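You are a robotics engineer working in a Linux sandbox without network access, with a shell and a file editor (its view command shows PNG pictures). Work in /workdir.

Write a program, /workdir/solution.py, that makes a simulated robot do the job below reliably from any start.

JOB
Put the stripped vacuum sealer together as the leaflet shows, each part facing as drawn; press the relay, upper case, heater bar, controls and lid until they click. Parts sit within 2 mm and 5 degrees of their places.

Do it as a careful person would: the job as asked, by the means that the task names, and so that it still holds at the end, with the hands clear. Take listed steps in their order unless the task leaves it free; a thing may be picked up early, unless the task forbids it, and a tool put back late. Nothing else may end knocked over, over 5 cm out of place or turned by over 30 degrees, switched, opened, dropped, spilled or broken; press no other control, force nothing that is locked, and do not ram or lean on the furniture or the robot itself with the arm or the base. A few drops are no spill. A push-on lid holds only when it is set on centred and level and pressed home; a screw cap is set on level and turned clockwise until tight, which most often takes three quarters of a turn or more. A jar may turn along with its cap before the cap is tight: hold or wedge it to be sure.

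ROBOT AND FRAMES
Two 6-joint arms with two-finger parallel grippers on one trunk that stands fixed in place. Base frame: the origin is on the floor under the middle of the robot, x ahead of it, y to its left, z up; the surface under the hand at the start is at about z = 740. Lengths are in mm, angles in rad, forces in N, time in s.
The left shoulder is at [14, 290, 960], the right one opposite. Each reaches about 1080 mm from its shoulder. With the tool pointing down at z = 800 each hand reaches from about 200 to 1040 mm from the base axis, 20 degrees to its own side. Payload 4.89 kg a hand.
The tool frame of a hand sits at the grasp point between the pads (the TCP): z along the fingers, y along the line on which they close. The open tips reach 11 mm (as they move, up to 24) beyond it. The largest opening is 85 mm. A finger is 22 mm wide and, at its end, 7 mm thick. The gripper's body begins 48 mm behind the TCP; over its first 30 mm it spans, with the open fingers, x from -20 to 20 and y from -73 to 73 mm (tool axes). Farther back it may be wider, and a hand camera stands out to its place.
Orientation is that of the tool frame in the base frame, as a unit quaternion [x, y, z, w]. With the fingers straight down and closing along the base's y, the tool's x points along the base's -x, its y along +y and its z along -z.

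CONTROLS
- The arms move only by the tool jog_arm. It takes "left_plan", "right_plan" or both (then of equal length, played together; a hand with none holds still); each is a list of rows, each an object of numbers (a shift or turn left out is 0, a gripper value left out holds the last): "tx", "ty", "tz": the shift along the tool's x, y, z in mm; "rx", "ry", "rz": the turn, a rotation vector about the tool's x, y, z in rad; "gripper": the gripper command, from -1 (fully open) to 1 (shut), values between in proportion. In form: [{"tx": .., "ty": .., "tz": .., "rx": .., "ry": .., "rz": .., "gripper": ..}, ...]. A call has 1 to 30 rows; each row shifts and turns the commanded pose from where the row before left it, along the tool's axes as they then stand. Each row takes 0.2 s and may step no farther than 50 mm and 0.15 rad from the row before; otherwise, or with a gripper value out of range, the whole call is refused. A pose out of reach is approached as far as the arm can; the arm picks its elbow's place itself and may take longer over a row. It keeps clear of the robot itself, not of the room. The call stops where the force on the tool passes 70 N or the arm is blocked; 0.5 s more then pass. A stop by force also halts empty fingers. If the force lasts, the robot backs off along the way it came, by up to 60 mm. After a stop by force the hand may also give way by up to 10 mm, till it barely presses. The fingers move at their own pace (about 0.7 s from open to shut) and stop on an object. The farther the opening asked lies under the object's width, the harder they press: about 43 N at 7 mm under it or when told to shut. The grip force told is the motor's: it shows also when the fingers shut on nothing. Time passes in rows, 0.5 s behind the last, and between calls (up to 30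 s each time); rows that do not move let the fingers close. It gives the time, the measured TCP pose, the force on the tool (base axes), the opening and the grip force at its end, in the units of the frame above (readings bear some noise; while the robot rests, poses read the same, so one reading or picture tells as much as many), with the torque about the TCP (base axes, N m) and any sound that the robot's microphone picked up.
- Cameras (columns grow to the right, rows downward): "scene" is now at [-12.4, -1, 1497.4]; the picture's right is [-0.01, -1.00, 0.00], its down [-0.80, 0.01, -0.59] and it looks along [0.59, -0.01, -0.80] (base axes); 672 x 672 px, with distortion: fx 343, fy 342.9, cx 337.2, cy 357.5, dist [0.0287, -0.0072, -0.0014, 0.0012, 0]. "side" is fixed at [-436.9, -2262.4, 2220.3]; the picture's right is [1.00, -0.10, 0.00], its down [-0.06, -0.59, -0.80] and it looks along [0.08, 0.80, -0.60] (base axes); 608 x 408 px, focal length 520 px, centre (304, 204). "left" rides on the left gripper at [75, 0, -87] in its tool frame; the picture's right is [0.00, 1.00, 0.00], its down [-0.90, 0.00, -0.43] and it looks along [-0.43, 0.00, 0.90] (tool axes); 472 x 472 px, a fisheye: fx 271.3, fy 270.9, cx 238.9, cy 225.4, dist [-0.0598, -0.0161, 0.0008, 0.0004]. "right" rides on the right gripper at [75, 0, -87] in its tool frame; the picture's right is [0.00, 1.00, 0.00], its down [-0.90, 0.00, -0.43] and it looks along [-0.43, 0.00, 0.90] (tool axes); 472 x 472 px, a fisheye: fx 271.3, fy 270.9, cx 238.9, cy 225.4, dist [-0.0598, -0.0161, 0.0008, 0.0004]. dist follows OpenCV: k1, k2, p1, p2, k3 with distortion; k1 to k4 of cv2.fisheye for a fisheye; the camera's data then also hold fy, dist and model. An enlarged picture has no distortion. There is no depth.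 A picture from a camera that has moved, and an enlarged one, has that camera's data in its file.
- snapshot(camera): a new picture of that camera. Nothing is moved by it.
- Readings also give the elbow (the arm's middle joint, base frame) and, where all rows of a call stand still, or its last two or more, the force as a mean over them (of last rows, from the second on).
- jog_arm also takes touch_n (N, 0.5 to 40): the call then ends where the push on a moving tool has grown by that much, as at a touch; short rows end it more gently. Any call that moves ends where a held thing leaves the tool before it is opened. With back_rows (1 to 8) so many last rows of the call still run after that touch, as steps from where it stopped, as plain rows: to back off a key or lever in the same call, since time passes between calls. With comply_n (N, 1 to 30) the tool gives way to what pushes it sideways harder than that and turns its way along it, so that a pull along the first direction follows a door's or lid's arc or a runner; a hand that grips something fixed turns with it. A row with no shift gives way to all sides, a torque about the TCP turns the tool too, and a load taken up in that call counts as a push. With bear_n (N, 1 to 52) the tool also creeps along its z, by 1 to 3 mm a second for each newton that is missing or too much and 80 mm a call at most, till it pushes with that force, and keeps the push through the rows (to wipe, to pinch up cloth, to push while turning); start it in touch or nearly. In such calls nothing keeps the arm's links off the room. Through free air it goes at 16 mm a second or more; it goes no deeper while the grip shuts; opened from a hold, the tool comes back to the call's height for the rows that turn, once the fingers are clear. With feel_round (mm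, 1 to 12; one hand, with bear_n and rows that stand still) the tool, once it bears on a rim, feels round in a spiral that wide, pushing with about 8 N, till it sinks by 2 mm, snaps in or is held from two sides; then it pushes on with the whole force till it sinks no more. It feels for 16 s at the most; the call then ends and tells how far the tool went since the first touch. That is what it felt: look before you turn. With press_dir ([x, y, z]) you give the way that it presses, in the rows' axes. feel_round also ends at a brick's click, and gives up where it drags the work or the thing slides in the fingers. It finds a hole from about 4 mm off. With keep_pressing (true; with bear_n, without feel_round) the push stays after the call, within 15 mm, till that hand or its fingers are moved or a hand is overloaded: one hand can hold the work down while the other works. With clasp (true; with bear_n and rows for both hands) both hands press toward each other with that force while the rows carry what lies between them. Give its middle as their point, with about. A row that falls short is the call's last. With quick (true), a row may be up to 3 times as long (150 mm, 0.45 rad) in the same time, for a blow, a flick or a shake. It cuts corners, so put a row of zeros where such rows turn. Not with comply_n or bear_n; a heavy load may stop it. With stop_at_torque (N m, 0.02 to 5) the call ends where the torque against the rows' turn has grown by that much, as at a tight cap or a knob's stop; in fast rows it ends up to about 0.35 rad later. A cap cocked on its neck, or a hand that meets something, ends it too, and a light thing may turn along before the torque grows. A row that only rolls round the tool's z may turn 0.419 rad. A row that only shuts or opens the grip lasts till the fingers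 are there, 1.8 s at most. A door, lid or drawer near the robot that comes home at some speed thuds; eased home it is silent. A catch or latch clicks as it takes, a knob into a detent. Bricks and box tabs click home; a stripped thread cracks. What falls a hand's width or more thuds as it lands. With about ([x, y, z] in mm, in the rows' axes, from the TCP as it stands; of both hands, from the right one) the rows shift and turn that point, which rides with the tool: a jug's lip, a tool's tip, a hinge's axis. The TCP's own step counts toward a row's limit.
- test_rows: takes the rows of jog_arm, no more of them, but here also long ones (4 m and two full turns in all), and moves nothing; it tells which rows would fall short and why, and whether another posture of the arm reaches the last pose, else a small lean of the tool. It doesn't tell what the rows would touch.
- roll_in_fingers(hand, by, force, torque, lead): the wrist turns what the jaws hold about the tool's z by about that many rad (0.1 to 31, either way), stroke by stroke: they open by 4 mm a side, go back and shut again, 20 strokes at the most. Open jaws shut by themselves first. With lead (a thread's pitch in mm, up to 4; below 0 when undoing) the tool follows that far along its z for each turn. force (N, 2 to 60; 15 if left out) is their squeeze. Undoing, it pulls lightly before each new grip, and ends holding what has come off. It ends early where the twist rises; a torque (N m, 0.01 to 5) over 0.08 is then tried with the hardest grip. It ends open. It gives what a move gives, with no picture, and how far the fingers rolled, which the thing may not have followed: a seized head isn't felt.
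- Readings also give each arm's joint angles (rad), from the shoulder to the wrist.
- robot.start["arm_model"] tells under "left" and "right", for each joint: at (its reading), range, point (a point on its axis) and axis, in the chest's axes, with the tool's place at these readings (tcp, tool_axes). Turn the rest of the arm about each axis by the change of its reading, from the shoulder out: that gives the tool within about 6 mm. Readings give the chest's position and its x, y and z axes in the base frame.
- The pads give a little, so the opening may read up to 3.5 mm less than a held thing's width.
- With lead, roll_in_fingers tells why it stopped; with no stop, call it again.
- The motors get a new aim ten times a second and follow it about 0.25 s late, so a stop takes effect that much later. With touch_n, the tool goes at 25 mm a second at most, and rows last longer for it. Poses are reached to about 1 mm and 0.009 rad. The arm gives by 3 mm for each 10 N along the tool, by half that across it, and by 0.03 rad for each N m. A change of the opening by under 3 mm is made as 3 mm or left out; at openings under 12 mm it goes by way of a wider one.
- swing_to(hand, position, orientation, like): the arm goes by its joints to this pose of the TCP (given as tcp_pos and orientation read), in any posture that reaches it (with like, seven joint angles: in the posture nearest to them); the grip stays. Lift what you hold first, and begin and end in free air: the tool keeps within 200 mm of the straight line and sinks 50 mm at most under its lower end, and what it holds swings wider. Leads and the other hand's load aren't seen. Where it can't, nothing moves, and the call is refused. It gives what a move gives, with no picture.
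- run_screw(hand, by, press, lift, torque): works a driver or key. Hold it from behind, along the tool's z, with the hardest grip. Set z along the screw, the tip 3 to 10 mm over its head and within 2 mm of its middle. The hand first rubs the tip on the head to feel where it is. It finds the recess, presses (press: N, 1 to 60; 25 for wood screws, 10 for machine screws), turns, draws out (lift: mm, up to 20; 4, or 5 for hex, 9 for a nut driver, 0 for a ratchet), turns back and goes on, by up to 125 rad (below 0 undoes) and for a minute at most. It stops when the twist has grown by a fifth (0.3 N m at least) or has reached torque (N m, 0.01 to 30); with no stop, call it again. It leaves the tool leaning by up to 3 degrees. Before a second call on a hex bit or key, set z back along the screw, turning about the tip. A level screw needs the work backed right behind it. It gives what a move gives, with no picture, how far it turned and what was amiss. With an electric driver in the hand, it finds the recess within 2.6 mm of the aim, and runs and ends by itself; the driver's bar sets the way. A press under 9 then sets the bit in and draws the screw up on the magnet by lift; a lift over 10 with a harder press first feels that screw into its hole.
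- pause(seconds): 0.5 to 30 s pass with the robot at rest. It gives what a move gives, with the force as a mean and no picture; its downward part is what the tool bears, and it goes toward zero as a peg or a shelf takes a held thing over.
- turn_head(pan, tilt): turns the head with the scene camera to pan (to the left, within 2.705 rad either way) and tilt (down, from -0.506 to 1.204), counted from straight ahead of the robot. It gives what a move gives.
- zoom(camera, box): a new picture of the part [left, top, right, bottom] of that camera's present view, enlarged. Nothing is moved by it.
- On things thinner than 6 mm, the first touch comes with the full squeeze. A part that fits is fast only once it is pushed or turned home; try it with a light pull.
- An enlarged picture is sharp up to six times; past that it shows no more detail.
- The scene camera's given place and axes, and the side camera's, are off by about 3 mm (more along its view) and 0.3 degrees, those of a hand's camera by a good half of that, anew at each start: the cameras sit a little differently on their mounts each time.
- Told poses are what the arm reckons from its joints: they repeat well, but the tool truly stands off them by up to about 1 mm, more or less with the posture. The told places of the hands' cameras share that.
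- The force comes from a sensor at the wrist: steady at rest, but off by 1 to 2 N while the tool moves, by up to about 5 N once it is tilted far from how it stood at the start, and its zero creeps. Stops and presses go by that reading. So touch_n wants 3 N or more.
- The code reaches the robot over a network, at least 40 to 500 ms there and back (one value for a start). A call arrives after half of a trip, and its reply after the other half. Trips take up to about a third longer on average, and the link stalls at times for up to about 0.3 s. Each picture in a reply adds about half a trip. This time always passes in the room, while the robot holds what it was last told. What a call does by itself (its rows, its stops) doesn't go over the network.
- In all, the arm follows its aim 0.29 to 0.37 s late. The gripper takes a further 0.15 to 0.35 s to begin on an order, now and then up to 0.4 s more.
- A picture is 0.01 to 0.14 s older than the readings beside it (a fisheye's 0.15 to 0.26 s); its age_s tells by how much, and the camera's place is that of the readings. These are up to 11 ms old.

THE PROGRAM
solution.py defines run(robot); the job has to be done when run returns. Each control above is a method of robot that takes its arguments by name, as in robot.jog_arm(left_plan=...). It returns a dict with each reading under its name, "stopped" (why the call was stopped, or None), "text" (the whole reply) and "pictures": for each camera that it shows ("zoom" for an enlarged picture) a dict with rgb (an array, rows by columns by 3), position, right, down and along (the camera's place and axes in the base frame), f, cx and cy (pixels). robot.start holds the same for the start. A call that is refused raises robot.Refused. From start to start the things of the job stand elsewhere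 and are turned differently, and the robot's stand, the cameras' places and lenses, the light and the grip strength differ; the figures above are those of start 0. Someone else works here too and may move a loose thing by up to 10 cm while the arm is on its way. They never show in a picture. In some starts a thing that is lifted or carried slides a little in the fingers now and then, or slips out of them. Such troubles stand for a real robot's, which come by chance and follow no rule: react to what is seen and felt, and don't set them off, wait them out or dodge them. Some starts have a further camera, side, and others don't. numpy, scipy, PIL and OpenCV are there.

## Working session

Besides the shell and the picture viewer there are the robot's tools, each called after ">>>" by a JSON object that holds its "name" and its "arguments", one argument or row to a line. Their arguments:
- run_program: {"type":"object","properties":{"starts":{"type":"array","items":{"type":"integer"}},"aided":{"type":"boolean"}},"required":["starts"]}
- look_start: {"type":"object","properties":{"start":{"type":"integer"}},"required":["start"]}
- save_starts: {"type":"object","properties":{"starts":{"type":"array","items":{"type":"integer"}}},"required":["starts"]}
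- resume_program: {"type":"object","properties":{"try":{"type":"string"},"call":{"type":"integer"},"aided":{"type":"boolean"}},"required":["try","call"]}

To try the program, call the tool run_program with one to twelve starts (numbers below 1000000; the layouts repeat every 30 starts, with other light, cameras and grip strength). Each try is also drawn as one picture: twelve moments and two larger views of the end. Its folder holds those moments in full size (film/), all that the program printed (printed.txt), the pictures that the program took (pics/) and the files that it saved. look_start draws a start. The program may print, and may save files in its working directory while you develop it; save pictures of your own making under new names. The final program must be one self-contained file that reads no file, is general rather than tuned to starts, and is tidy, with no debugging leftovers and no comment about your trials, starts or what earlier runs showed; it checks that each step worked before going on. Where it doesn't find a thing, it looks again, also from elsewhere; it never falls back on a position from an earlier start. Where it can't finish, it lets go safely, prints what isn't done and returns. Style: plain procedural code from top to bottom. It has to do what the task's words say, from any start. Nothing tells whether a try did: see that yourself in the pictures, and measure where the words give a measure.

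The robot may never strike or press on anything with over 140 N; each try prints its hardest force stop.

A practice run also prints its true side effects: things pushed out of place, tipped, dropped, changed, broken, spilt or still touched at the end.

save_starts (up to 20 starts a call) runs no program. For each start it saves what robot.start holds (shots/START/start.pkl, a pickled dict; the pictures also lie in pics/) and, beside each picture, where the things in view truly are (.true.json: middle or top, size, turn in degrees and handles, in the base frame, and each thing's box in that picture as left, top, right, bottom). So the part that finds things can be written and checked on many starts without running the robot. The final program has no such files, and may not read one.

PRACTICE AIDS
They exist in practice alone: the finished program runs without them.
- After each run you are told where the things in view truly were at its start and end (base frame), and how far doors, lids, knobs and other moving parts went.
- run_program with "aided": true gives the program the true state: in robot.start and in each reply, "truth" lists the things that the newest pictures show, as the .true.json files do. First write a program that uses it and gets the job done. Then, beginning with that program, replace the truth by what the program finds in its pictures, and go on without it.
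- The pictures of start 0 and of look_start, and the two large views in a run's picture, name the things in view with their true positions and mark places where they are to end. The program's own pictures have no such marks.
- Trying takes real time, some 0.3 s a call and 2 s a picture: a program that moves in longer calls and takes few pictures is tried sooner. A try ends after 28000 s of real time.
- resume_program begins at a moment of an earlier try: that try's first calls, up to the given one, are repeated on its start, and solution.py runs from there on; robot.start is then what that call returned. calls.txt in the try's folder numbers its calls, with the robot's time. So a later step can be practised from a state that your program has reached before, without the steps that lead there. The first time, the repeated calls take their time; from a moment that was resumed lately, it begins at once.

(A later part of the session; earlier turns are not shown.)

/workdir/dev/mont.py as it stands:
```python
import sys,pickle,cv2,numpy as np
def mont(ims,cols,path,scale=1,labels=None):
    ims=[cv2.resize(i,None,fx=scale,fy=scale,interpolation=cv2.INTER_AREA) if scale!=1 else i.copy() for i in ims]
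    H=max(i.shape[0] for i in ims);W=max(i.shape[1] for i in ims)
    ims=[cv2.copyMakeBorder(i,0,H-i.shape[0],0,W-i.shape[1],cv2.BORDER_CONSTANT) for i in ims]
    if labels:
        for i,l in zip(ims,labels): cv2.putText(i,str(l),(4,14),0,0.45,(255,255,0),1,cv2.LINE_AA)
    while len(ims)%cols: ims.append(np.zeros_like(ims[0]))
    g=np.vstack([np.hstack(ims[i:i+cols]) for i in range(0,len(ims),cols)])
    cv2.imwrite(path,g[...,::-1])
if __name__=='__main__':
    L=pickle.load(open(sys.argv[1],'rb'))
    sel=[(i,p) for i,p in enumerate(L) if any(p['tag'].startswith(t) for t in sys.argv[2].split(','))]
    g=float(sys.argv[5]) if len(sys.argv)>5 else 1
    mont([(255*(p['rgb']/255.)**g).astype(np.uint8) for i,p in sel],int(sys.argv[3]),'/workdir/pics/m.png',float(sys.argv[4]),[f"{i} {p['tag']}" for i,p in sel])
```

```bash
cd /workdir; cat src/g_seat.py; cat dev/hook.py dev/res.py dev/s.py dev/v.py dev/ed.py
```

```text
# ---------------------------------------------------------------- fitting parts
# A seat: the part, where its foot is at home in the lower case's frame, how far it goes in, and whether it clicks.

SEATS = [dict(kind=kind, place=np.array(place, float), depth=depth, clicks=clicks) for kind, place, depth, clicks in [
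    ('valve', (90, 40, 6), 6, False), ('pump', (0, 40, 6), 6, False), ('transformer', (-94, 40, 6), 6, False),
    ('pipe', (60, 40, 33), 8, False),
    ('filter', (100, -25, 6), 6, False), ('relay', (48, -25, 6), 6, True), ('board', (-52, -25, 11), 8, False),
    ('upper case', (0, 0, 20), 8, True),
    ('tray', (0, -21, 34), 8, False), ('heater', (0, -55, 34), 8, True),
    ('gasket', (0, -21, 38), 10, False),
    ('knob', (-97, 42, 62), 10, True), ('catch', (-129, -30, 34), 8, True), ('catch', (129, -30, 34), 8, True),
    ('blue key', (102, 42, 56), 6, True), ('orange key', (67, 42, 56), 6, True), ('green key', (32, 42, 56), 6, True),
    ('display', (-30, 42, 56), 6, True),
    ('lid', (0, -28.5, 34), 8, True),
]]
BLUNT = ('tray', 'gasket')
TOPS = {'pump': [(30, 0, 35)], 'upper case': [(0, 40.5, RIDGE)], 'tray': [(-82, 0, 14), (82, 0, 14)],
        'gasket': [(-90, 0, 12), (90, 0, 12)]}
PRESS = 34


def build(job):
    """The shape of the sealer as far as it is put together."""
    pieces = SHAPES['lower case']
    for seat in job['done']:
        if seat['kind'] == 'upper case':
            pieces = [block(0, 0, 280, 132, 0, 20, 'dark')]
        pieces = pieces + [moved(piece, seat['place']) for piece in SHAPES[seat['kind']]]
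    job['built'] = dict(shape(pieces), symmetry=1)


def sight_case(job):
    """Look at the case from near by; this also shows how far off the head's camera is."""
    case = job['case']
    seen = middle_of(job, case)
    yaw = heading(case['pose'][:3, 1])
    _, hand, tool = min(((unease(job, hand, tool), hand, tool) for hand in SIDE for tool in (
        tool_pose(seen + 170 * UP, yaw + flip) for flip in (0, np.pi))), key=lambda option: option[0])
    hover(job, hand, tool)
    locate(job, hand, case, 28)
    off = (seen - middle_of(job, case))[:2]
    if np.linalg.norm(job['slant'] + off) < 28:
        job['slant'] = job['slant'] + off
        for thing in placed_things(job, case):
            thing['pose'] = pose((*-off, 0)) @ thing['pose']
    job['case_sighted'] = True


def refit_case(job, views, others, reach):
    """Draw the case's pose onto the views; gives the share of its edges that they bear out."""
    frame, merit = refine(views, job['built'], job['case']['pose'], (reach, reach, 0, 0, 0, reach ** 2 / 600), others)
    job['case']['pose'] = flat(*frame[:2, 3], TABLE, heading(frame[:3, 0]))
    return merit


def refit_load(job, views):
    """See whether the held part has slid in the fingers."""
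    load = job['load']
    hand, model = load['hand'], load['model']
    tool, others = here(job, hand), [fingers(job, hand)]
    _, merit = refine(views, model, gripped(job), (0.3, 0.3, 0.3, 0.002, 0.002, 0.002), others)
    frame, slid = refine(views, model, gripped(job), (5, 0.3, 5, 0.002, 5 / model['size'].max(), 0.004), others,
                         tool[:3, :3])
    if slid > merit + 0.1:
        load['held'] = inverse(tool) @ frame


def seated_tool(job, seat):
    """The tool pose that puts the held part at home, turned the way that suits the arm."""
    load, now = job['load'], aimed(job, job['load']['hand'])
    return min((home @ inverse(load['held']) for home in homes(job, seat)), key=lambda tool: unease(
        job, load['hand'], tool) + 1.5 * np.linalg.norm(spin_of(tool @ inverse(now))))


def still_to_go(job, seat):
    """How far the held part is above its seat."""
    return gripped(job)[2, 3] - TABLE - seat['place'][2]


def line_up(job, seat):
    """Look at the part and its seat together, and bring the one straight over the other."""
    load = job['load']
    hand, model = load['hand'], load['model']
    views = study(job, hand, model, raised(gripped(job), -seat['depth'] / 2), 14)
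    refit_load(job, views)
    if seat['kind'] != 'upper case':
        refit_case(job, views, [fingers(job, hand), (model, gripped(job))], 1.8)
    trim(job, hand, raised(seated_tool(job, seat), still_to_go(job, seat)), load['held'][:3, 3])


def bring_over(job, seat):
    """Carry the held part over the case, make sure that the case is there, and lower the part to just above its seat."""
    load = job['load']
    hand, model = load['hand'], load['model']
    aside = -110 * job['case']['pose'][:3, 1] * (seat['kind'] == 'upper case')
    up, over = flight(job, hand, pose(aside) @ seated_tool(job, seat))
    travel(job, hand, [up, over], settle=True)
    view = look(job, hand, carry(job['case']['pose'], seat['place'][None]), 110)
    if refit_case(job, [view], [fingers(job, hand), (model, gripped(job))], 4) < 0.35:
        lose(job, job['case'], 'is not where it was seen')
    tool = seated_tool(job, seat)
    if aside.any():
        travel(job, hand, [raised(tool, still_to_go(job, seat))])
    travel(job, hand, [raised(tool, seat['depth'] + 5)], pace=3, settle=True, touch_n=6)


def sink(job, seat, force):
    shift(job, job['load']['hand'], -UP * (still_to_go(job, seat) + 6 + force / 2), pace=1, touch_n=force)
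    return still_to_go(job, seat)


def tuck_in(job, seat):
    """For a long part without lead-in: dip one end into the recess, feel for its sides, slide to its end and lower the rest."""
    load = job['load']
    tool, foot, dip = seated_tool(job, seat), load['held'][:3, 3], 0.05
    rise = dip * load['model']['size'][0] / 2
    steps = [(-1.5, 0, 7 + rise, dip), (-1.5, 0, 1 + rise, dip), (-1.5, 1.6, 1 + rise, dip), (-1.5, -1.6, 1 + rise, dip),
             (-1.5, 0, 1 + rise, dip), (1.3, 0, 1 + rise, dip), (1.3, 0, rise / 2, dip / 2), (1, 0, 0.5, 0)]
    frames = [tool @ nudge(np.eye(4), foot, np.array([x, y, -up, 0, -pitch, 0])) for x, y, up, pitch in steps]
    move(job, load['hand'], frames, pace=0.6, touch_n=15)


def insert(job, seat):
    """Lower the held part into its seat, press it home and let go."""
    hand, clicks = job['load']['hand'], job['clicks']
    bring_over(job, seat)
    for attempt in range(4):
        line_up(job, seat)
        if seat['kind'] in BLUNT:
            tuck_in(job, seat)
        left = sink(job, seat, 10)
        if left > seat['depth'] - 2 and attempt:
            jog(job, hand, [{}] * 3, bear_n=12, feel_round=3)
            left = still_to_go(job, seat)
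        if left < seat['depth'] - 1 and job['clicks'] == clicks and (seat['clicks'] or left > 0.8):
            left = sink(job, seat, PRESS if seat['clicks'] else 20)
        if left < 2.4 or job['clicks'] > clicks:
            release(job, 3.5 if seat['kind'] == 'lid' else 8)
            shift(job, hand, 25 * UP)
            return
        travel(job, hand, [raised(aimed(job, hand), seat['depth'] + 5 - left)], pace=4, settle=True)
    raise Hitch(f'the {seat["kind"]} did not go into its seat')


def press(job, hand, seat, top):
    """Push on a point of a part in its seat with the shut fingertips; gives how far it stands proud."""
    point = carry(job['case']['pose'], seat['place'] + top)
    tool = grasp_pose(point, yaw_and_tilt(aimed(job, hand))[0], 0, 0)
    grip(job, hand, 0)
    travel(job, hand, [raised(tool, 20), raised(tool, 11)], settle=True)
    move(job, hand, [raised(tool, -20 if seat['clicks'] else -8)], pace=1, touch_n=40 if seat['clicks'] else 8)
    proud = here(job, hand)[2, 3] - tool[2, 3]
    move(job, hand, [raised(tool, 20)])
    return proud


def prove(job, hand, thing, seat, clicks):
    """Make sure that a part is home: by its click, or by feeling its height if it makes none."""
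    if job['clicks'] > clicks:
        return
    model = MODELS[seat['kind']]
    heights = [press(job, hand, seat, top) for top in TOPS.get(seat['kind'], [(0, 0, model['size'][2])])]
    level = max(np.abs(heights)) < 2
    if job['clicks'] > clicks or (level and not seat['clicks']):
        return
    if min(heights) < -4:
        lose(job, thing, 'is not in its seat')
    home = min(homes(job, seat), key=lambda frame: np.linalg.norm(spin_of(frame @ inverse(thing['pose']))))
    thing['pose'] = raised(home, max(np.mean(heights), 0))
    if max(heights) < 1 and thing['kind'] in PLAIN:
        thing['pose'] = thing['pose'] @ nudge(np.eye(4), model['middle'], np.r_[0, 0, 0, np.pi, 0, 0])
    raise Hitch(f'the {thing["kind"]} is not home')


def recover(job, thing, seat):
    """After a hitch: get clear, find again what is lost, and put down what is held."""
    for hand in SIDE:
        if not job['parked'].get(hand):
            shift(job, hand, UP * max(TABLE + 150 - here(job, hand)[2, 3], 0))
    if job['load'] and width(job, job['load']['hand']) < job['load']['width'] - 1.5:
        job['load'] = None
    for place in ('high', 'aside', 'high'):
        if job['case']['pose'] is None or (thing['pose'] is None and not job['load']):
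            survey(job, place, thing)
            job['case_sighted'] = False
    if job['load'] and job['case']['pose'] is not None:
        put_down(job, seat)


def fit_part(job, seat):
    """Fetch, stand up and fit one part, starting afresh after each hitch; tells whether it is in."""
    thing = max((thing for thing in job['loose'] if thing['kind'] == seat['kind']),
                key=lambda thing: thing['pose'] is not None)
    job['shunned'], job['refuted'], hitched = [], [], False
    for _ in range(12):
        try:
            if hitched or thing['pose'] is None or job['case']['pose'] is None:
                hitched = False
                recover(job, thing, seat)
            if thing['pose'] is None or job['case']['pose'] is None:
                return False
            if not job['case_sighted']:
                sight_case(job)
            plan = take(job, thing, seat)
            if plan['purpose'] != 'seat':
                put_down(job, seat, plan['purpose'] == 'turn')
                continue
            clicks = job['clicks']
            insert(job, seat)
            prove(job, plan['hand'], thing, seat, clicks)
            job['loose'] = [other for other in job['loose'] if other is not thing]
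            job['done'].append(seat)
            build(job)
            return True
        except Hitch as hitch:
            print(f'{hitch}; trying again')
            hitched = True
    return False


def begin(robot):
    job = dict(robot=robot, read=dict(robot.start), mount={}, cast={}, lens={}, parked={}, clicks=0, load=None,
               slant=np.zeros(2), clutter=np.zeros((1, 1)), done=[], refuted=[], shunned=[], case_sighted=False,
               case=dict(kind='lower case', pose=None), loose=[dict(kind=seat['kind'], pose=None) for seat in SEATS])
    job['aim'] = {hand: here(job, hand)[:3, :3] for hand in SIDE}
    build(job)
    robot.turn_head(pan=0, tilt=0.9)
    for hand in SIDE:
        park(job, hand, 'high')
        calibrate(job, hand)
    job['lens']['scene'] = robot.snapshot(camera='scene')['pictures']['scene']
    survey(job)
    return job


def run(robot):
    job = begin(robot)
    for seat in SEATS:
        if not fit_part(job, seat):
            break
    for hand in SIDE:
        park(job, hand, 'aside')
    missing = [seat['kind'] for seat in SEATS[len(job['done']):]]
    print('Not fitted: ' + ', '.join(missing) if missing else 'The sealer is put together.')


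# ======== dev instrumentation
import pickle as _pk, time as _tm, traceback as _tb, sys as _sys
np.set_printoptions(precision=2, suppress=True, linewidth=250)
_L = open('log.txt', 'w', buffering=1); _V = []; _J = {}; _T0 = _tm.time()
def _log(*a): print(*a, file=_L)
def _p(F):
    if F is None: return None
    return '[%.1f %.1f %.1f | %.1f %.1f %.1f]' % (*F[:3, 3], *np.degrees(Rotation.from_matrix(F[:3, :3]).as_euler('xyz')))
def _wrap(name, after=None, before=None):
    f = globals()[name]
    def g(*a, **k):
        if before: before(*a, **k)
        r = f(*a, **k)
        if after: after(r, *a, **k)
        return r
    globals()[name] = g
_N = [0]
class _Rob:
    def __init__(s, r): s._r = r; s.start = r.start; s.Refused = r.Refused
    def __getattr__(s, n):
        def g(*a, **k):
            _N[0] += 1
            r = getattr(s._r, n)(*a, **k)
            if r.get('truth'): _J['truth'] = r['truth']
            return r
        return g
def _ajog(r, job, hand, rows, **o):
    R = job['read']; F = here(job, hand); y, t = yaw_and_tilt(F)
    txt = [l for l in R['text'].split('\n') if not l.startswith(('left_', 'right_', 't:', 'chest', 'head', 'truth')) and l.strip() and 'joints allow' not in l]
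    txt = ['TOUCH' + l[14:18] if 'changed by as much' in l else l for l in txt]
    _log('   #%d t%.0f %s n%d %s -> %s y%.1f t%.1f F%s w%.1f/%.0f %s' % (_N[0], R['t'], hand[0], len(rows), o or '', F[:3, 3].round(1), np.degrees(y), np.degrees(t), R[hand + '_contact_force'], R[hand + '_width'], R[hand + '_gripper_force'], ' | '.join(txt)[:600]))
_wrap('jog', _ajog)
def _who():
    f = _sys._getframe(3)
    return f.f_back.f_code.co_name if f.f_code.co_name == 'study' else f.f_code.co_name
def _aview(v, *a, **k):
    v['id'] = len(_V); v['fits'] = []
    _V.append(dict(id=v['id'], tag=_who() + ':' + _J.get('kind', ''), jpg=cv2.imencode('.png' if v['rgb'].shape[0] < 500 else '.jpg', v['rgb'])[1], frame=v['frame'], f=v['f'], centre=v['centre'], fits=v['fits'], truth=_J.get('truth'), call=_N[0], done=len(_J['job']['done'])))
    if len(a) > 1 and a[1] in SIDE: _V[-1].update(tool=here(a[0], a[1]), width=width(a[0], a[1]), hand=a[1])
_wrap('look', _aview); _wrap('head_view', _aview)
def _afit(r, views, model, frame, *a):
    nm = ([k for k, m in MODELS.items() if m is model] + ['built' if 'symmetry' in model else 'gasket' if model['size'][0] > 199 else 'hand'])[0]
    f = _sys._getframe(2)
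    while f.f_code.co_name in ('<genexpr>', 'g'): f = f.f_back
    who = f.f_code.co_name
    for v in views: v['fits'].append((nm, frame, r[0], r[1], who))
    _log('     best v%d %s %s m%.2f d%s' % (views[0]['id'], who, nm, r[1], _p(pose(carry(r[0], model['middle']) - carry(frame, model['middle']), (r[0] @ inverse(frame))[:3, :3]))))
_wrap('refine', _afit)
def _asight(r, view, sheet, model, *a, **k):
    if _sys._getframe(2).f_code.co_name != 'survey': _log('     sightings v%d' % view['id'], ['%.2f' % x for x, _ in r])
_wrap('sightings', _asight)
def _asurvey(r, job, *a):
    _log(' survey', a[:1], '; '.join('%s %s' % (t['kind'], None if t['pose'] is None else '%.2f %s' % (t['rating'], middle_of(job, t)[:2].round())) for t in [job['case'], *job['loose']]))
    _V[-1].update(things=[(t['kind'], t['pose']) for t in placed_things(job)], clutter=job['clutter'])
_wrap('survey', _asurvey)
_wrap('build', None, lambda job: _J.update(job=job))
_wrap('calibrate', lambda r, job, hand: _log(' calibrate', hand, r, _p(job['mount'][hand]), job['cast'][hand]))
_wrap('locate', lambda r, job, hand, thing, reach: _log('  located', thing['kind'], _p(thing['pose']), middle_of(job, thing)))
_wrap('best_plan', lambda r, *a: _log('  plan', *{k: (round(float(v), 1) if isinstance(v, float) else v) for k, v in r.items() if k != 'hold'}.values()))
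_wrap('take', lambda r, job, *a: _log('  held', _p(job['load']['held']), 'vs plan', _p(job['load']['held'] @ r['hold'])))
_wrap('still_to_go', lambda r, job, seat: _sys._getframe(2).f_code.co_name in ('insert', 'sink') and _J.get('stg') != _N[0] and (_J.update(stg=_N[0]) or _log('      to go %.1f' % r, 'off', (inverse(job['case']['pose']) @ gripped(job))[:2, 3] - seat['place'][:2])))
_wrap('press', lambda r, *a: _log('  proud %.1f' % r))
_wrap('corner_cuts', lambda r, *a: r > 0 and _J.get('cut') != round(r, 2) and (_J.update(cut=round(r, 2)) or _log('     cuts %.2f' % r)))
def _bpart(job, seat):
    _J['kind'] = seat['kind']; _log('== %s (call %d, %.0f s real)' % (seat['kind'], _N[0], _tm.time() - _T0))
    _J.setdefault('states', {})[_N[0]] = _pk.dumps({k: v for k, v in job.items() if k not in ('robot', 'read', 'built')})
_wrap('fit_part', None, _bpart)
_hinit = Hitch.__init__
Hitch.__init__ = lambda s, m: (_log(' HITCH', m), _hinit(s, m))[1]
_run = run
def run(robot):
    try:
        _run(_Rob(robot))
    except Exception:
        _log(_tb.format_exc()); print(_tb.format_exc()[-1200:])
    _log('end %.0f s real, %d calls, %d views' % (_tm.time() - _T0, _N[0], len(_V)))
    _pk.dump(dict(views=_V, states=_J.get('states')), open('log.pkl', 'wb'))
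# usage: res.py RUN CALL [extra.py ...]  -> solution.py that resumes from the saved job state
import sys,glob,pickle,base64,zlib,subprocess,numpy as np
run,call=sys.argv[1],int(sys.argv[2])
S=pickle.load(open(glob.glob(f'/workdir/runs/{run}*')[0]+'/log.pkl','rb'))['states']
st=pickle.loads(S[call])
for k,l in st['lens'].items(): st['lens'][k]=dict(l,rgb=l['rgb'].shape)
b=base64.b64encode(zlib.compress(pickle.dumps(st))).decode()
extra=f'''
import base64 as _b64, zlib as _zl
def begin(robot):
    job = _pk.loads(_zl.decompress(_b64.b64decode("{b}")))
    for l in job['lens'].values(): l['rgb'] = np.zeros(l['rgb'], np.uint8)
    job.update(robot=robot, read=dict(robot.start), done=SEATS[:len(job['done'])])
    _N[0] = {call}
    for k, v in globals().get('DEFAULTS', {{}}).items(): job.setdefault(k, v)
    build(job)
    return job
'''+''.join(open(f).read() for f in sys.argv[3:])
subprocess.run(['/workdir/dev/build.sh'])
open('/workdir/solution.py','a').write(extra)
print(sorted(S))
import sys,glob,re
for d in sorted(glob.glob(f'/workdir/runs/{sys.argv[1]}*')):
    print('#',d.split('/')[-1]);out=''
    for l in open(d+'/log.txt'):
        l=l.rstrip()
        if l.startswith('=='): out+='\n'+re.sub(r' \(call (\d+).*',r'@\1:',l[3:])
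        elif 'HITCH' in l: out+=' !'+l[7:60]+'!'
        elif l.startswith('  held'): out+=' T'
        elif l.startswith('  plan') and (float(l.split()[1])>15 or 'seat' not in l): w=l.split();out+=' P%s%s%.0f'%(w[2][0],w[-1][0],float(w[1]))
        elif 'sightings' in l: out+=' s'+'/'.join(re.findall(r"'0\.(\d+)'",l)[:1])
        elif ' best ' in l: w=l.split();out+=' '+{'refit_case':'C','refit_load':'h'}.get(w[2],w[2][0])+re.search(r'm(\d\.\d+)',l)[1][2:]
        elif 'to go' in l: out+=' >'+l.split()[2]
        elif 'heard' in l: out+=' '+re.search(r'heard: ([^|]*)',l)[1].strip().upper()
        elif 'feel_round' in l: out+=' FEEL'
        elif l.startswith('  proud'): out+=' ['+l.split()[1]+']'
        elif ' cuts ' in l: out+=' k'+l.split()[1]
        elif l.startswith('  inspect'): w=re.findall(r'-?\d+\.\d*',l);out+=' [z%.1f r%.1f,%.1f]'%tuple(float(w[k]) for k in(3,4,5))
        elif l.startswith(' survey'): out+=' SURVEY'+''.join(' no '+x for x in re.findall(r'([a-z ]+) None',l))
        elif l.startswith('end') or 'Error' in l: out+='\n'+l
    print(out)
from lib import *
import sys
def load(run):
    d=glob.glob(f'/workdir/runs/{run}*')[0]
    return pickle.load(open(d+'/log.pkl','rb'))
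def built(n):
    j=dict(done=SEATS[:n]);build(j);return j['built']
def view_of(e):
    rgb=cv2.imdecode(e['jpg'],1)
    return dict(make_view(dict(rgb=rgb,f=e['f'],cx=e['centre'][0]+.5,cy=e['centre'][1]+.5),e['frame']))
def show(e,over=True,s=1,gam=0.7):
    v=view_of(e);last={}
    for nm,f0,f1,m,who in e['fits']:
        if nm not in last or who!=last[nm][2] or m>last[nm][1]: last[nm]=(f1,m,who)
    items=[(built(e['done']) if nm=='built' else hand_model(e['width']) if nm=='hand' else MODELS[nm],f) for nm,(f,m,w) in last.items()]
    if 'things' in e: items=[(built(e['done']) if k=='lower case' else MODELS[k],f) for k,f in e['things']]
    im=draw(v,[],s=s,gam=gam)
    if over:
        for i,it in enumerate(items):
            oth=([(hand_model(e['width']),e['tool'])] if 'tool' in e else [])+[o for j,o in enumerate(items) if j!=i and 'tool' in e]
            draw(v,[it],oth,s=s,im=im)
    return im
if __name__=='__main__':
    V=load(sys.argv[1])['views']
    if len(sys.argv)==2: print(' '.join('%d:%s'%(e['id'],e['tag']) for e in V))
    else:
        ids=sys.argv[2].split(',');s=float(sys.argv[4]) if len(sys.argv)>4 else 1
        mont([show(V[int(i.rstrip('r'))],not i.endswith('r'),s) for i in ids],int(sys.argv[3]),'/workdir/pics/m.png',1,['%s %s'%(i,V[int(i.rstrip('r'))]['tag']) for i in ids])
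def sub(f,a,b,n=1):
    f='/workdir/'+f;s=open(f).read()
    assert s.count(a)==n,(f,a,s.count(a))
    open(f,'w').write(s.replace(a,b))
def between(f,a,b,new):
    f='/workdir/'+f;s=open(f).read();i=s.index(a);j=s.index(b,i) if b else len(s)
    open(f,'w').write(s[:i]+new+s[j:])
A,B,C,D,T,F,G,H='src/a_geom.py','src/b_parts.py','src/c_find.py','src/d_hand.py','src/e_table.py','src/f_pick.py','src/g_seat.py','dev/hook.py'
```

```bash
cd /workdir; cat dev/lib.py; cat dev/w.py; ls runs | tail -12; ls runs/014_start0 runs/015_start0; ls shots | tr '\n' ' '; python3 dev/s.py 014
```

```text
import sys,pickle,json,time,glob,os
os.environ['OMP_NUM_THREADS']=os.environ['OPENBLAS_NUM_THREADS']='1'
sys.path.insert(0,'/workdir/dev')
for _f in sorted(glob.glob('/workdir/src/*.py')): exec(compile(open(_f).read(),_f,'exec'))
from mont import mont
np.set_printoptions(precision=2,suppress=True,linewidth=200)
NM={'lower case':'lower case','upper case':'upper case','transformer':'transformer','small pump':'pump','air valve':'valve','air filter':'filter','air pipe':'pipe','control board':'board','drip tray':'tray','oblong gasket':'gasket','relay':'relay','heater bar':'heater','lid catch':'catch','green key top':'green key','orange key top':'orange key'}
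def true_pose(t):
    m=MODELS[NM[t['name']]];R=spin((0,0,np.radians(t['yaw'])))
    if t['tilt']>45: R=R@(spin((np.pi/2,0,0)) if t['name']=='relay' else spin((0,np.pi/2,0)))
    return pose((*t['centre'][:2],740))@resting(m,spin_of(R))
def draw(view,items,others=(),gam=0.7,s=1,im=None):
    if im is None:
        im=(255*(view['rgb']/255.)**gam).astype('u1')
        if s!=1: im=cv2.resize(im,None,fx=s,fy=s,interpolation=cv2.INTER_CUBIC)
    for model,frame in items:
        seen,pts,px,n=edges_in(view,model,frame,others)
        if len(px):
            o,m=match(view,px,n,1.5)
            for p,k in zip(px,m):
                cv2.circle(im,tuple(int(round(x)) for x in ((p+.5)*s-.5)*16),14,(0,255,0) if k>.4 else (255,0,0),-1,cv2.LINE_AA,4)
    return im
from v import *
ims=[]
for run,hand,P,yaw,tilt in (('014_start0','right',(736,-427,812),51,-33),('014_start1','right',(687,-319,764),19.6,53.3),('014_start2','right',(478,-354,823),14.5,44.8)):
    e=[e for e in load(run)['views'] if e['tag'].startswith('survey')][0];v=view_of(e)
    im=draw(v,[]).copy();Tl=tool_pose(P,np.radians(yaw),np.radians(tilt));W=wrist(hand,Tl)
    print(run,W['joints'],W['stretch'],W['roll'])
    c=e['clutter'];cells=grid(NEAR,FAR,CELL,TABLE);ch=c.ravel()
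    for p,h in zip(project(v,cells[ch>0][::3]),ch[ch>0][::3]): cv2.circle(im,tuple(p.astype(int)),1,(255,int(min(h,255)),0),-1)
    for p in carry(Tl,hand_points(38)): cv2.circle(im,tuple(project(v,np.r_[p[:2],740]).astype(int)),1,(0,255,0),-1)
    for p in W['joints']: cv2.circle(im,tuple(project(v,np.r_[p[:2],740]).astype(int)),9,(0,0,255),2);cv2.line(im,*[tuple(project(v,q).astype(int)) for q in (p,np.r_[p[:2],740])],(0,0,255),1)
    ims.append(im[:,im.shape[1]//2-150:])
print([i.shape for i in ims]);mont(ims,3,'pics/m.png',.62)
009_start0
010_start0
011_start0
011_start1
012_start0
012_start2
013_start0
014_start0
014_start1
014_start2
014_start3
015_start0
runs/014_start0:
calls.txt
film
film.png
log.pkl
log.txt
pics
printed.txt
solution.py

runs/015_start0:
calls.txt
film
film.png
log.pkl
log.txt
pics
printed.txt
reach.pkl
solution.py
0 1 2 3 4 5 6 7 8 9 # 014_start0
 c91 c93 SURVEY
valve@18: s38 l58 l55 l54 s84 l95 t56 T C71 h57 h64 C49 >10.7 >-0.0 [-0.4]
pump@42: s38 l68 l68 t66 T C67 h66 h68 C62 >10.3 >0.2 [-0.6]
transformer@61: s37 l57 t57 T C66 h59 h60 C52 >10.4 >-0.1 [-0.4]
pipe@80: s69 l78 t65 T C71 h66 h71 C63 >13.4 >-0.6 [-1.3]
filter@99: s91 l98 t60 T C75 h64 h72 C56 >10.3 >-0.4 [-0.5]
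relay@118: Prt0 s87 l91 l70 l69 s86 l90 l73 l71 k1.70 k0.30 Prt0 t70 T s87 l96 t67 T C69 h55 h77 C75 >9.7 SNAP >0.2
board@147: s62 l81 t72 T C65 h83 h84 C61 >13.0 >-0.1 [-0.3]
upper case@166: s38 l80 l80 l78 t69 T C71 h83 h84 >12.5 >2.9 SNAP >1.5
tray@186: s90 l84 t71 T C74 h77 h81 C73 >0.7 >0.2 [-0.2] [-0.2]
heater@215: s61 l97 !the fingers missed the heater! Pls33 s19 l42 l42 l41 Pls33 !the fingers missed the heater! Plf44 s32 l57 l56 l48 Pls33 !the fingers missed the heater! Plf44 s37 l58 l55 Pls33 t59 T C74 h64 h88 C73 >9.8 >1.5 >-2.8 [3.8] !the heater is not home! s27 l82 l74 t83 T C73 h89 h91 C72 >13.7 >0.5 >-0.5 SNAP
gasket@286: s63 l79 t74 T C74 h79 h80 C72 >1.9 >0.5 [-0.7] [-0.8]
knob@315: s75 l80 t58 T C80 h54 h62 C62 >14.9 >1.0 SNAP >-2.4
catch@332: Prt1 s60 l70 l49 s72 l71 k1.40 Prt1 t57 T s49 l64 t65 T C73 h53 h66 C74 >10.1 >-1.1 SNAP >-5.0
catch@362: Prt1 s51 l66 l51 k1.50 Prt13 !the right hand did not reach its aim! Prf40 s57 l68 l55 k1.30 Prf40 t67 T Prt1 s61 l69 l51 Prt1 t54 T s50 l63 t62 T C76 h53 h57 C67 >12.0 >1.7 SNAP >-1.7
blue key@407: s85 l90 k0.00 t67 T C82 h52 h77 C75 >9.4 SNAP >-0.9
orange key@422: s82 l98 s85 l96 k0.10 t68 T C80 h70 h86 C66 >10.3 SNAP >-0.9
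green key@442: s83 l96 s89 l96 k0.00 t74 T C79 h55 h77 C69 >9.4 SNAP >-0.5
display@461: s50 l90 t62 T C71 h64 h69 C72 >11.3 >1.6 SNAP >0.3
lid@479: s58 l70 l75 l41 t70 T C71 h55 h63 C65 >12.7 >9.0 h52 h65 C66 >9.0 >5.5 >5.4 h68 h68 C67 >12.4 >4.3 SNAP >-0.3
end 664 s real, 512 calls, 161 views
# 014_start1
 c88 c90 SURVEY
valve@18: s43 l56 l56 l56 s80 l94 t57 T C59 h56 h61 C44 >10.3 >0.5 [-0.3]
pump@42: s42 l66 l62 l62 t57 T C52 h62 h66 C60 >10.7 >-0.6 [-0.3]
transformer@61: s49 l58 t50 T C61 h53 h54 C51 >10.3 >0.3 [-0.4]
pipe@80: s78 l84 t62 T C50 h73 h75 C57 >12.5 >-0.2 [-0.8]
filter@99: s90 l98 t50 T C60 h52 h60 C45 >11.8 >0.3 [-0.2]
relay@118: Prt0 s89 l91 l72 l71 k1.70 k0.10 Prt2 t74 T !the right hand did not reach its aim! !the right hand did not reach its aim! s89 l95 t60 T C66 h60 h70 C67 >11.2 >1.2 SNAP >-0.5
board@152: Prs21 s23 l45 l45 l76 Prs23 t60 T C59 h73 h75 C48 >11.6 >-0.5 [-0.2]
upper case@173: s54 l77 l77 l76 t73 T C62 h76 h77 >13.0 >1.9 SNAP >0.4
tray@193: s81 l81 t71 T C70 h69 h80 C73 >2.1 >-2.0 [-0.0] [-0.1]
heater@222: Pls29 s55 l89 l88 l77 Pls30 t91 T C70 h86 h88 C68 >12.9 >0.2 >0.2 SNAP [-0.3]
gasket@245: s67 l76 t78 T C72 h79 h80 C72 >1.6 >0.8 [-0.9] [-0.5]
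knob@273: s77 l74 t58 T C73 h55 h62 C58 >15.1 >9.0 h56 h61 C57 >14.7 >9.0 FEEL >1.4 SNAP >-3.7
catch@295: Prt2 s57 l55 l41 k1.20 Prt2 t49 T s41 l61 t59 T C63 h55 h61 C66 >12.6 >1.7 SNAP >-2.0
catch@322: Plt11 s58 l57 l49 k1.40 Plt14 t60 T s45 l54 t63 T C72 h61 h60 C64 >14.4 >1.1 SNAP >-1.9
blue key@352: s81 l94 t51 T C67 h67 h82 C68 >9.0 SNAP >-1.5
orange key@367: s76 l89 k0.00 t45 T C79 h53 h74 C65 >9.6 >5.6 h73 h75 C71 >10.7 SNAP >-0.6
green key@386: s84 l89 k0.20 t78 T C72 h60 h73 C68 >11.6 >6.7 h69 h83 C67 >7.6 SNAP >-1.7
display@405: s38 l89 t54 T C67 h61 h66 C71 >10.4 >1.7 SNAP >-0.5
lid@421: s64 l75 l54 t67 T C72 h66 h69 C62 >13.2 >9.3 h67 h71 C64 >12.1 >9.5 FEEL >4.2 SNAP >1.1
end 615 s real, 449 calls, 132 views
# 014_start2
 c90 c92 SURVEY
valve@18: s46 l62 l52 l58 s82 l94 t60 T C59 h63 h65 C51 >10.4 >0.4 [0.1]
pump@43: s42 l67 l63 t64 T C60 h67 h69 C66 >10.6 >0.0 [0.1]
transformer@62: s37 l59 t49 T C61 h60 h60 C53 >10.6 >-0.3 [-0.7]
pipe@83: s72 l77 t64 T C54 h66 h68 C65 >12.7 >-0.6 [-1.5]
filter@102: s16 !the filter is not where it was seen! SURVEY s41 l60 l58 l49 Prt0 s81 l98 t61 T C60 h61 h67 C44 >10.5 >-0.3 [0.1]
relay@143: Prt0 s91 l94 l73 l72 k1.70 k0.10 Prt1 t77 T s92 l94 k0.20 t73 T C66 h63 h74 C71 >12.4 >4.5 SNAP >0.8
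board@171: s50 l78 t80 T C54 h71 h72 C51 >12.9 >-0.4 [-0.4]
upper case@191: s60 l70 t58 T C57 h66 h72 >13.6 >3.6 SNAP >1.6
tray@211: s73 l69 t66 T C78 h71 h79 C75 >1.8 >1.7 >1.7 [-0.6] [-0.6]
heater@240: s51 l91 t89 T C73 h87 h88 C69 >12.8 >1.3 >-0.5 SNAP [-0.4]
gasket@263: s57 l79 t73 T C70 h73 h77 C68 >0.6 >-0.1 [-1.0] [-1.1]
knob@291: s62 l67 t54 T C74 h49 h57 C59 >15.0 >1.8 >-3.9 SNAP
catch@307: Prf40 s48 l69 l43 k1.10 Prf40 t62 T Prt0 s57 l62 l47 k1.40 Prt0 t61 T s30 l42 l43 l47 t63 T C77 h62 h68 C66 >13.0 >1.5 SNAP >-1.5
catch@348: Prt1 s53 l54 l46 k1.60 Prt26 !the right hand was stopped on its way! Prf40 s47 l60 l51 l51 k1.30 Prf40 t72 T Prt0 s61 l68 l39 k1.10 Prt0 t66 T s49 l47 t71 T C73 h65 h71 C65 >13.4 >1.4 SNAP >-0.8
blue key@395: s78 l96 k0.10 !the fingers missed the blue key! s00 !the blue key is not where it was seen! SURVEY s65 l78 s85 l94 l72 l70 t79 T C77 h69 h88 C70 >9.9 SNAP >-0.3
orange key@441: s84 l93 t52 T C72 h50 h78 C53 >10.3 >5.5 h75 h75 C56 >10.6 SNAP >-0.5
green key@460: s86 l89 k0.00 t78 T C73 h74 h87 C63 >10.4 SNAP >0.1
display@475: s35 l80 t49 T C75 h59 h64 C73 >10.9 >5.2 h56 h65 C70 >11.0 >5.1 FEEL >2.0 SNAP >-0.9
lid@498: s53 l64 l65 l40 t65 T C69 h63 h66 C56 >11.9 >9.3 h64 h65 C53 >12.6 >8.9 FEEL >4.7 SNAP >-6.3
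end 729 s real, 526 calls, 151 views
# 014_start3
 c94 c91 SURVEY
valve@18: s43 l57 l57 l47 s78 l91 t61 T C62 h56 h62 C47 >11.2 >0.8 [0.2]
pump@42: s47 l63 l63 t52 T C55 h59 h61 C54 >10.5 >0.6 [-0.0]
transformer@61: s46 l60 t50 T C62 h54 h55 C53 >10.6 >0.6 [0.1]
pipe@80: s76 l82 t56 T C52 h65 h71 C64 >13.4 >-0.3 [-0.7]
filter@99: s89 l98 s89 l99 t59 T C61 h53 h65 C49 >11.2 >4.1 >0.6 [-0.0]
relay@122: Prt1 s91 l93 l73 l76 k1.90 k0.30 Prt0 t73 T s84 l93 t67 T C66 h67 h79 C68 >10.2 >1.5 SNAP >-0.3
board@149: s59 l80 t62 T C53 h74 h76 C52 >12.2 >-0.0 [0.1]
upper case@169: s12 !the upper case is not where it was seen! SURVEY s44 l67 l66 !the upper case lies so that it cannot be gripped! !the upper case lies so that it cannot be gripped! !the upper case lies so that it cannot be gripped! !the upper case lies so that it cannot be gripped! !the upper case lies so that it cannot be gripped! !the upper case lies so that it cannot be gripped! !the upper case lies so that it cannot be gripped! !the upper case lies so that it cannot be gripped! !the upper case lies so that it cannot be gripped! !the upper case lies so that it cannot be gripped! !the upper case lies so that it cannot be gripped!
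end 340 s real, 198 calls, 53 views
```

View /workdir/start0/pics/000_scene.png

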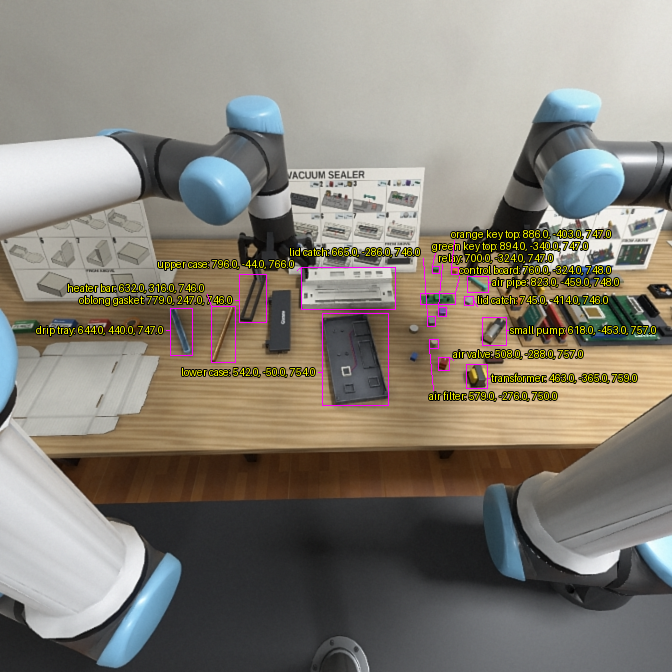

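```bash
cd /workdir; cat dev/x1.py dev/x2.py; python3 dev/v.py 015; cd dev; python3 v.py 015 0r,1r,2r,3r,4r,5r,6r,7r,8r,9r,10r,11r 4 1; grep -n "== lid" -A70 ../runs/014_start0/log.txt | cut -c1-230
```

```text
def _run(robot):
    job = begin(robot)
    seat = SEATS[len(job['done'])]
    job['shunned'], job['refuted'] = [], []
    thing = [t for t in job['loose'] if t['kind'] == seat['kind']][0]
    plan = take(job, thing, seat); hand = plan['hand']
    bring_over(job, seat)
    line_up(job, seat)
    def off(): 
        o = inverse(job['case']['pose']) @ gripped(job)
        return '(%.1f %.1f z%.1f yaw%.1f)' % (*(o[:3, 3] - seat['place']), np.degrees(wrap(2 * heading(o[:3, 0])) / 2))
    for dx, dy, dr in [(0,0,0),(.5,0,0),(-.5,0,0),(1,0,0),(-1,0,0),(2,0,0),(-2,0,0),(0,1,0),(0,-1,0),(0,2,0),(0,0,.5),(0,0,-1),(-2,-1.5,.5),(2,1.5,-.5)]:
        tool = seated_tool(job, seat)
        c = job['case']['pose']
        aim = raised(nudge(tool, tool[:3, 3], np.r_[c[:3, :3] @ (dx, dy, 0), 0, 0, np.radians(dr)]), 8)
        travel(job, hand, [aim], pace=4, settle=True)
        trim(job, hand, aim, job['load']['held'][:3, 3], settle=True)
        s = 'try %s from %s' % ((dx, dy, dr), off())
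        left = sink(job, seat, 10); s += ' sink ' + off()
        if left > 1:
            jog(job, hand, [{}] * 3, bear_n=12, feel_round=3); s += ' feel ' + off() + ' ' + ' '.join(l for l in job['read']['text'].split('\n') if not l.startswith(('left_', 'right_', 't:', 'chest', 'head')))[:150]
        print(s)
        travel(job, hand, [raised(aimed(job, hand), 12 - still_to_go(job, seat))], pace=4, settle=True)
        line_up(job, seat)
def _run(robot):
    job = begin(robot)
    hand = 'left'; job['load'] = None
    c = job['case']['pose']; yaw = heading(c[:3, 0])
    job['done'] = SEATS[:]; build(job)
    shift(job, hand, 40 * UP, opening=70)
    for (x, y, z, dyaw, m) in [(-110, -25, 50, 0, 45), (110, -25, 50, np.pi, 45), (-60, 42, 70, np.pi / 2, 55), (67, 42, 70, np.pi / 2, 55), (-60, 10, 60, -np.pi / 2, 60), (85, 0, 60, -np.pi / 2, 50)]:
        P = carry(c, (x, y, z))
        for back in (75, 0):
            tool = tool_pose(P + 60 * UP, yaw + dyaw) @ pose((-back, 0, 0))
            try:
                hover(job, hand, tool)
                v = look(job, hand, P[None], m)
                refine([v], job['built'], c, (2, 2, 0, 0, 0, .005), [fingers(job, hand)])
            except Hitch: pass
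    park(job, 'left', 'aside'); park(job, 'right', 'high')
    hand = 'right'; out = []
    for tilt in (0, -0.62, 0.95):
        for yw in ((0,) if tilt == 0 else (-90, -45, 0, 45, 90, 180)):
            for y in (-500, -350, -200, -50):
                lo, hi = 180, 620
                for _ in range(5):
                    x = (lo + hi) / 2
                    tool = tool_pose((x, y, 770), np.radians(yw), tilt)
                    mid = pose((600, y, 900), tool[:3, :3])
                    r = robot.test_rows(right_plan=rows_through(hand, aimed(job, hand), [mid, raised(tool, 100), tool], 90, 0.35)[:30])
                    t = ' '.join(l for l in r['text'].split('\n') if not l.startswith(('left_', 'right_', 't:', 'chest', 'head')))
                    bad = 'short' in t and 'none' not in t.lower() and 'no row' not in t.lower()
                    out.append((tilt, yw, x, y, bad, t))
                    if bad: lo = x
                    else: hi = x
    _pk.dump(out, open('reach.pkl', 'wb')); print(out[0], out[1], out[2], list(r))
0:_run: 1:_run: 2:_run: 3:_run: 4:_run: 5:_run: 6:_run: 7:_run: 8:_run: 9:_run: 10:_run: 11:_run:
700:== lid (call 479, 616 s real)
701-  plan 5.2 left 56 70 seat
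702-   #480 t1016 r n18  -> [ 421.  -660.3 1030.3] y0.3 t-0.1 F[-0.2, 0.4, -1.2] w70.1/0 
703-   #481 t1021 l n19  -> [672.8 156.9 889.8] y3.4 t0.4 F[0.8, -0.9, -0.2] w70.4/0 
704-     sightings v149 ['0.58', '0.52', '0.42', '0.30', '0.25', '0.21']
705-     best v150 locate lid m0.70 d[1.1 0.1 -0.0 | -0.0 0.0 -0.2]
706-     best v150 locate lid m0.75 d[-0.6 -2.1 0.0 | -0.0 -0.0 -1.4]
707-     best v150 locate lid m0.41 d[0.5 0.7 -0.0 | 0.0 -0.0 -0.7]
708-  located lid [673.0 154.2 741.0 | 0.0 -0.0 3.1] [672.66 160.18 752.47]
709-  plan 5.2 left 56 70 seat
710-   #485 t1026 l n6  -> [672.8 153.3 817.4] y3.3 t0.4 F[0.8, -1.2, -0.4] w70.4/0 
711-   #486 t1029 l n10 {'touch_n': 8} -> [673.  154.4 777.9] y3.3 t0.4 F[1.4, -1.6, -0.4] w70.4/0 
712-   #487 t1031 l n1  -> [673.1 154.4 778.1] y3.3 t0.4 F[1.5, -1.1, -0.9] w57.4/41 
713-     best v152 take lid m0.70 d[-1.4 0.4 -0.0 | -0.0 0.0 -0.5]
714-  held [1.4 0.4 37.1 | -180.0 0.4 -179.5] vs plan [1.6 0.4 0.4 | -0.0 -0.4 0.5]
715-   #490 t1038 l n28  -> [537.6 -21.8 866. ] y-172.3 t-0.0 F[1.7, -0.8, -1.7] w57.4/41 
716-     best v154 refit_case built m0.71 d[-1.0 -0.4 0.0 | -0.0 -0.0 0.1]
717-   #492 t1044 l n16 {'touch_n': 6} -> [536.1 -21.6 824.2] y-172.3 t-0.0 F[1.5, -1.3, -2.2] w57.4/41 
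718-     best v155 refit_load lid m0.55 d[-0.2 0.4 0.4 | -0.0 -0.0 -0.1]
719-     best v155 refit_load lid m0.63 d[0.9 -0.1 -3.3 | 0.0 -0.9 0.2]
720-     best v155 refit_case built m0.65 d[0.2 0.3 0.0 | 0.0 -0.0 0.0]
721-   #495 t1047 l n1  -> [536.  -21.9 823.8] y-172.3 t0.8 F[1.4, -1.0, -1.6] w57.4/41 
722-      to go 12.7 off [-0.    0.29]
723-   #496 t1050 l n25 {'touch_n': 10} -> [536.4 -21.9 820.1] y-172.3 t0.2 F[2.8, -1.6, 0.3] w57.4/41 TOUCH 10 
724-      to go 9.0 off [-0.01  0.69]
725-   #497 t1052 l n4  -> [536.3 -21.9 824.2] y-172.4 t0.8 F[1.9, -0.8, -2.7] w57.4/41 
726-     best v157 refit_load lid m0.52 d[-0.3 0.6 0.2 | -0.0 -0.1 -0.0]
727-     best v157 refit_load lid m0.65 d[1.0 -0.2 -3.6 | 0.1 -1.0 0.2]
728-     best v157 refit_case built m0.66 d[0.4 0.1 0.0 | 0.0 -0.0 -0.1]
729-   #500 t1055 l n1  -> [536.5 -21.2 823.7] y-172.9 t-0.7 F[1.2, -0.4, -1.7] w57.4/41 
730-      to go 9.0 off [-0.27 -0.1 ]
731-   #501 t1058 l n21 {'touch_n': 10} -> [536.4 -21.4 820.2] y-172.7 t-0.1 F[1.9, -0.3, 0.9] w57.4/42 TOUCH 10 
732-      to go 5.5 off [-0.6   0.76]
733-   #502 t1062 l n29 {'touch_n': 34} -> [536.6 -21.9 820.1] y-172.8 t-0.2 F[2.3, -0.6, 1.5] w57.4/41 TOUCH 18 
734-      to go 5.4 off [-0.6   0.78]
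735-   #503 t1064 l n4  -> [536.6 -21.1 827.3] y-172.8 t-0.8 F[1.0, -1.1, -1.2] w57.4/41 
736-     best v159 refit_load lid m0.68 d[0.1 0.1 0.4 | 0.0 -0.1 -0.1]
737-     best v159 refit_load lid m0.68 d[-0.0 0.0 0.7 | -0.1 -0.2 0.1]
738-     best v159 refit_case built m0.67 d[-0.2 -0.1 0.0 | 0.0 -0.0 0.1]
739-   #506 t1067 l n1  -> [535.5 -21.3 827.1] y-172.8 t-0.7 F[1.1, -0.6, -1.6] w57.4/41 
740-      to go 12.4 off [ 0.46 -0.19]
741-   #507 t1071 l n24 {'touch_n': 10} -> [536.5 -20.6 819. ] y-172.7 t-0.2 F[2.3, 0.4, -1.1] w57.4/41 TOUCH 15 
742-      to go 4.3 off [-0.98 -1.32]
743-   #508 t1076 l n28 {'touch_n': 34} -> [537.4 -20.1 814.4] y-172.7 t-0.4 F[3.4, 1.6, 0.3] w57.4/41 heard: snap | TOUCH 22 
744-      to go -0.3 off [-1.77 -1.63]
745-   #509 t1078 l n1  -> [537.4 -20.1 814.4] y-172.7 t-0.4 F[0.4, -1.1, -0.6] w60.1/0 
746-   #510 t1080 l n1  -> [534.9 -21.  838.7] y-172.7 t-0.3 F[1.6, -0.7, -1.1] w60.1/0 
747-   #512 t1089 l n37  -> [ 422.8  662.5 1022.4] y0.0 t0.6 F[0.8, -1.4, 0.0] w70.1/0 
748-end 664 s real, 512 calls, 161 views
```

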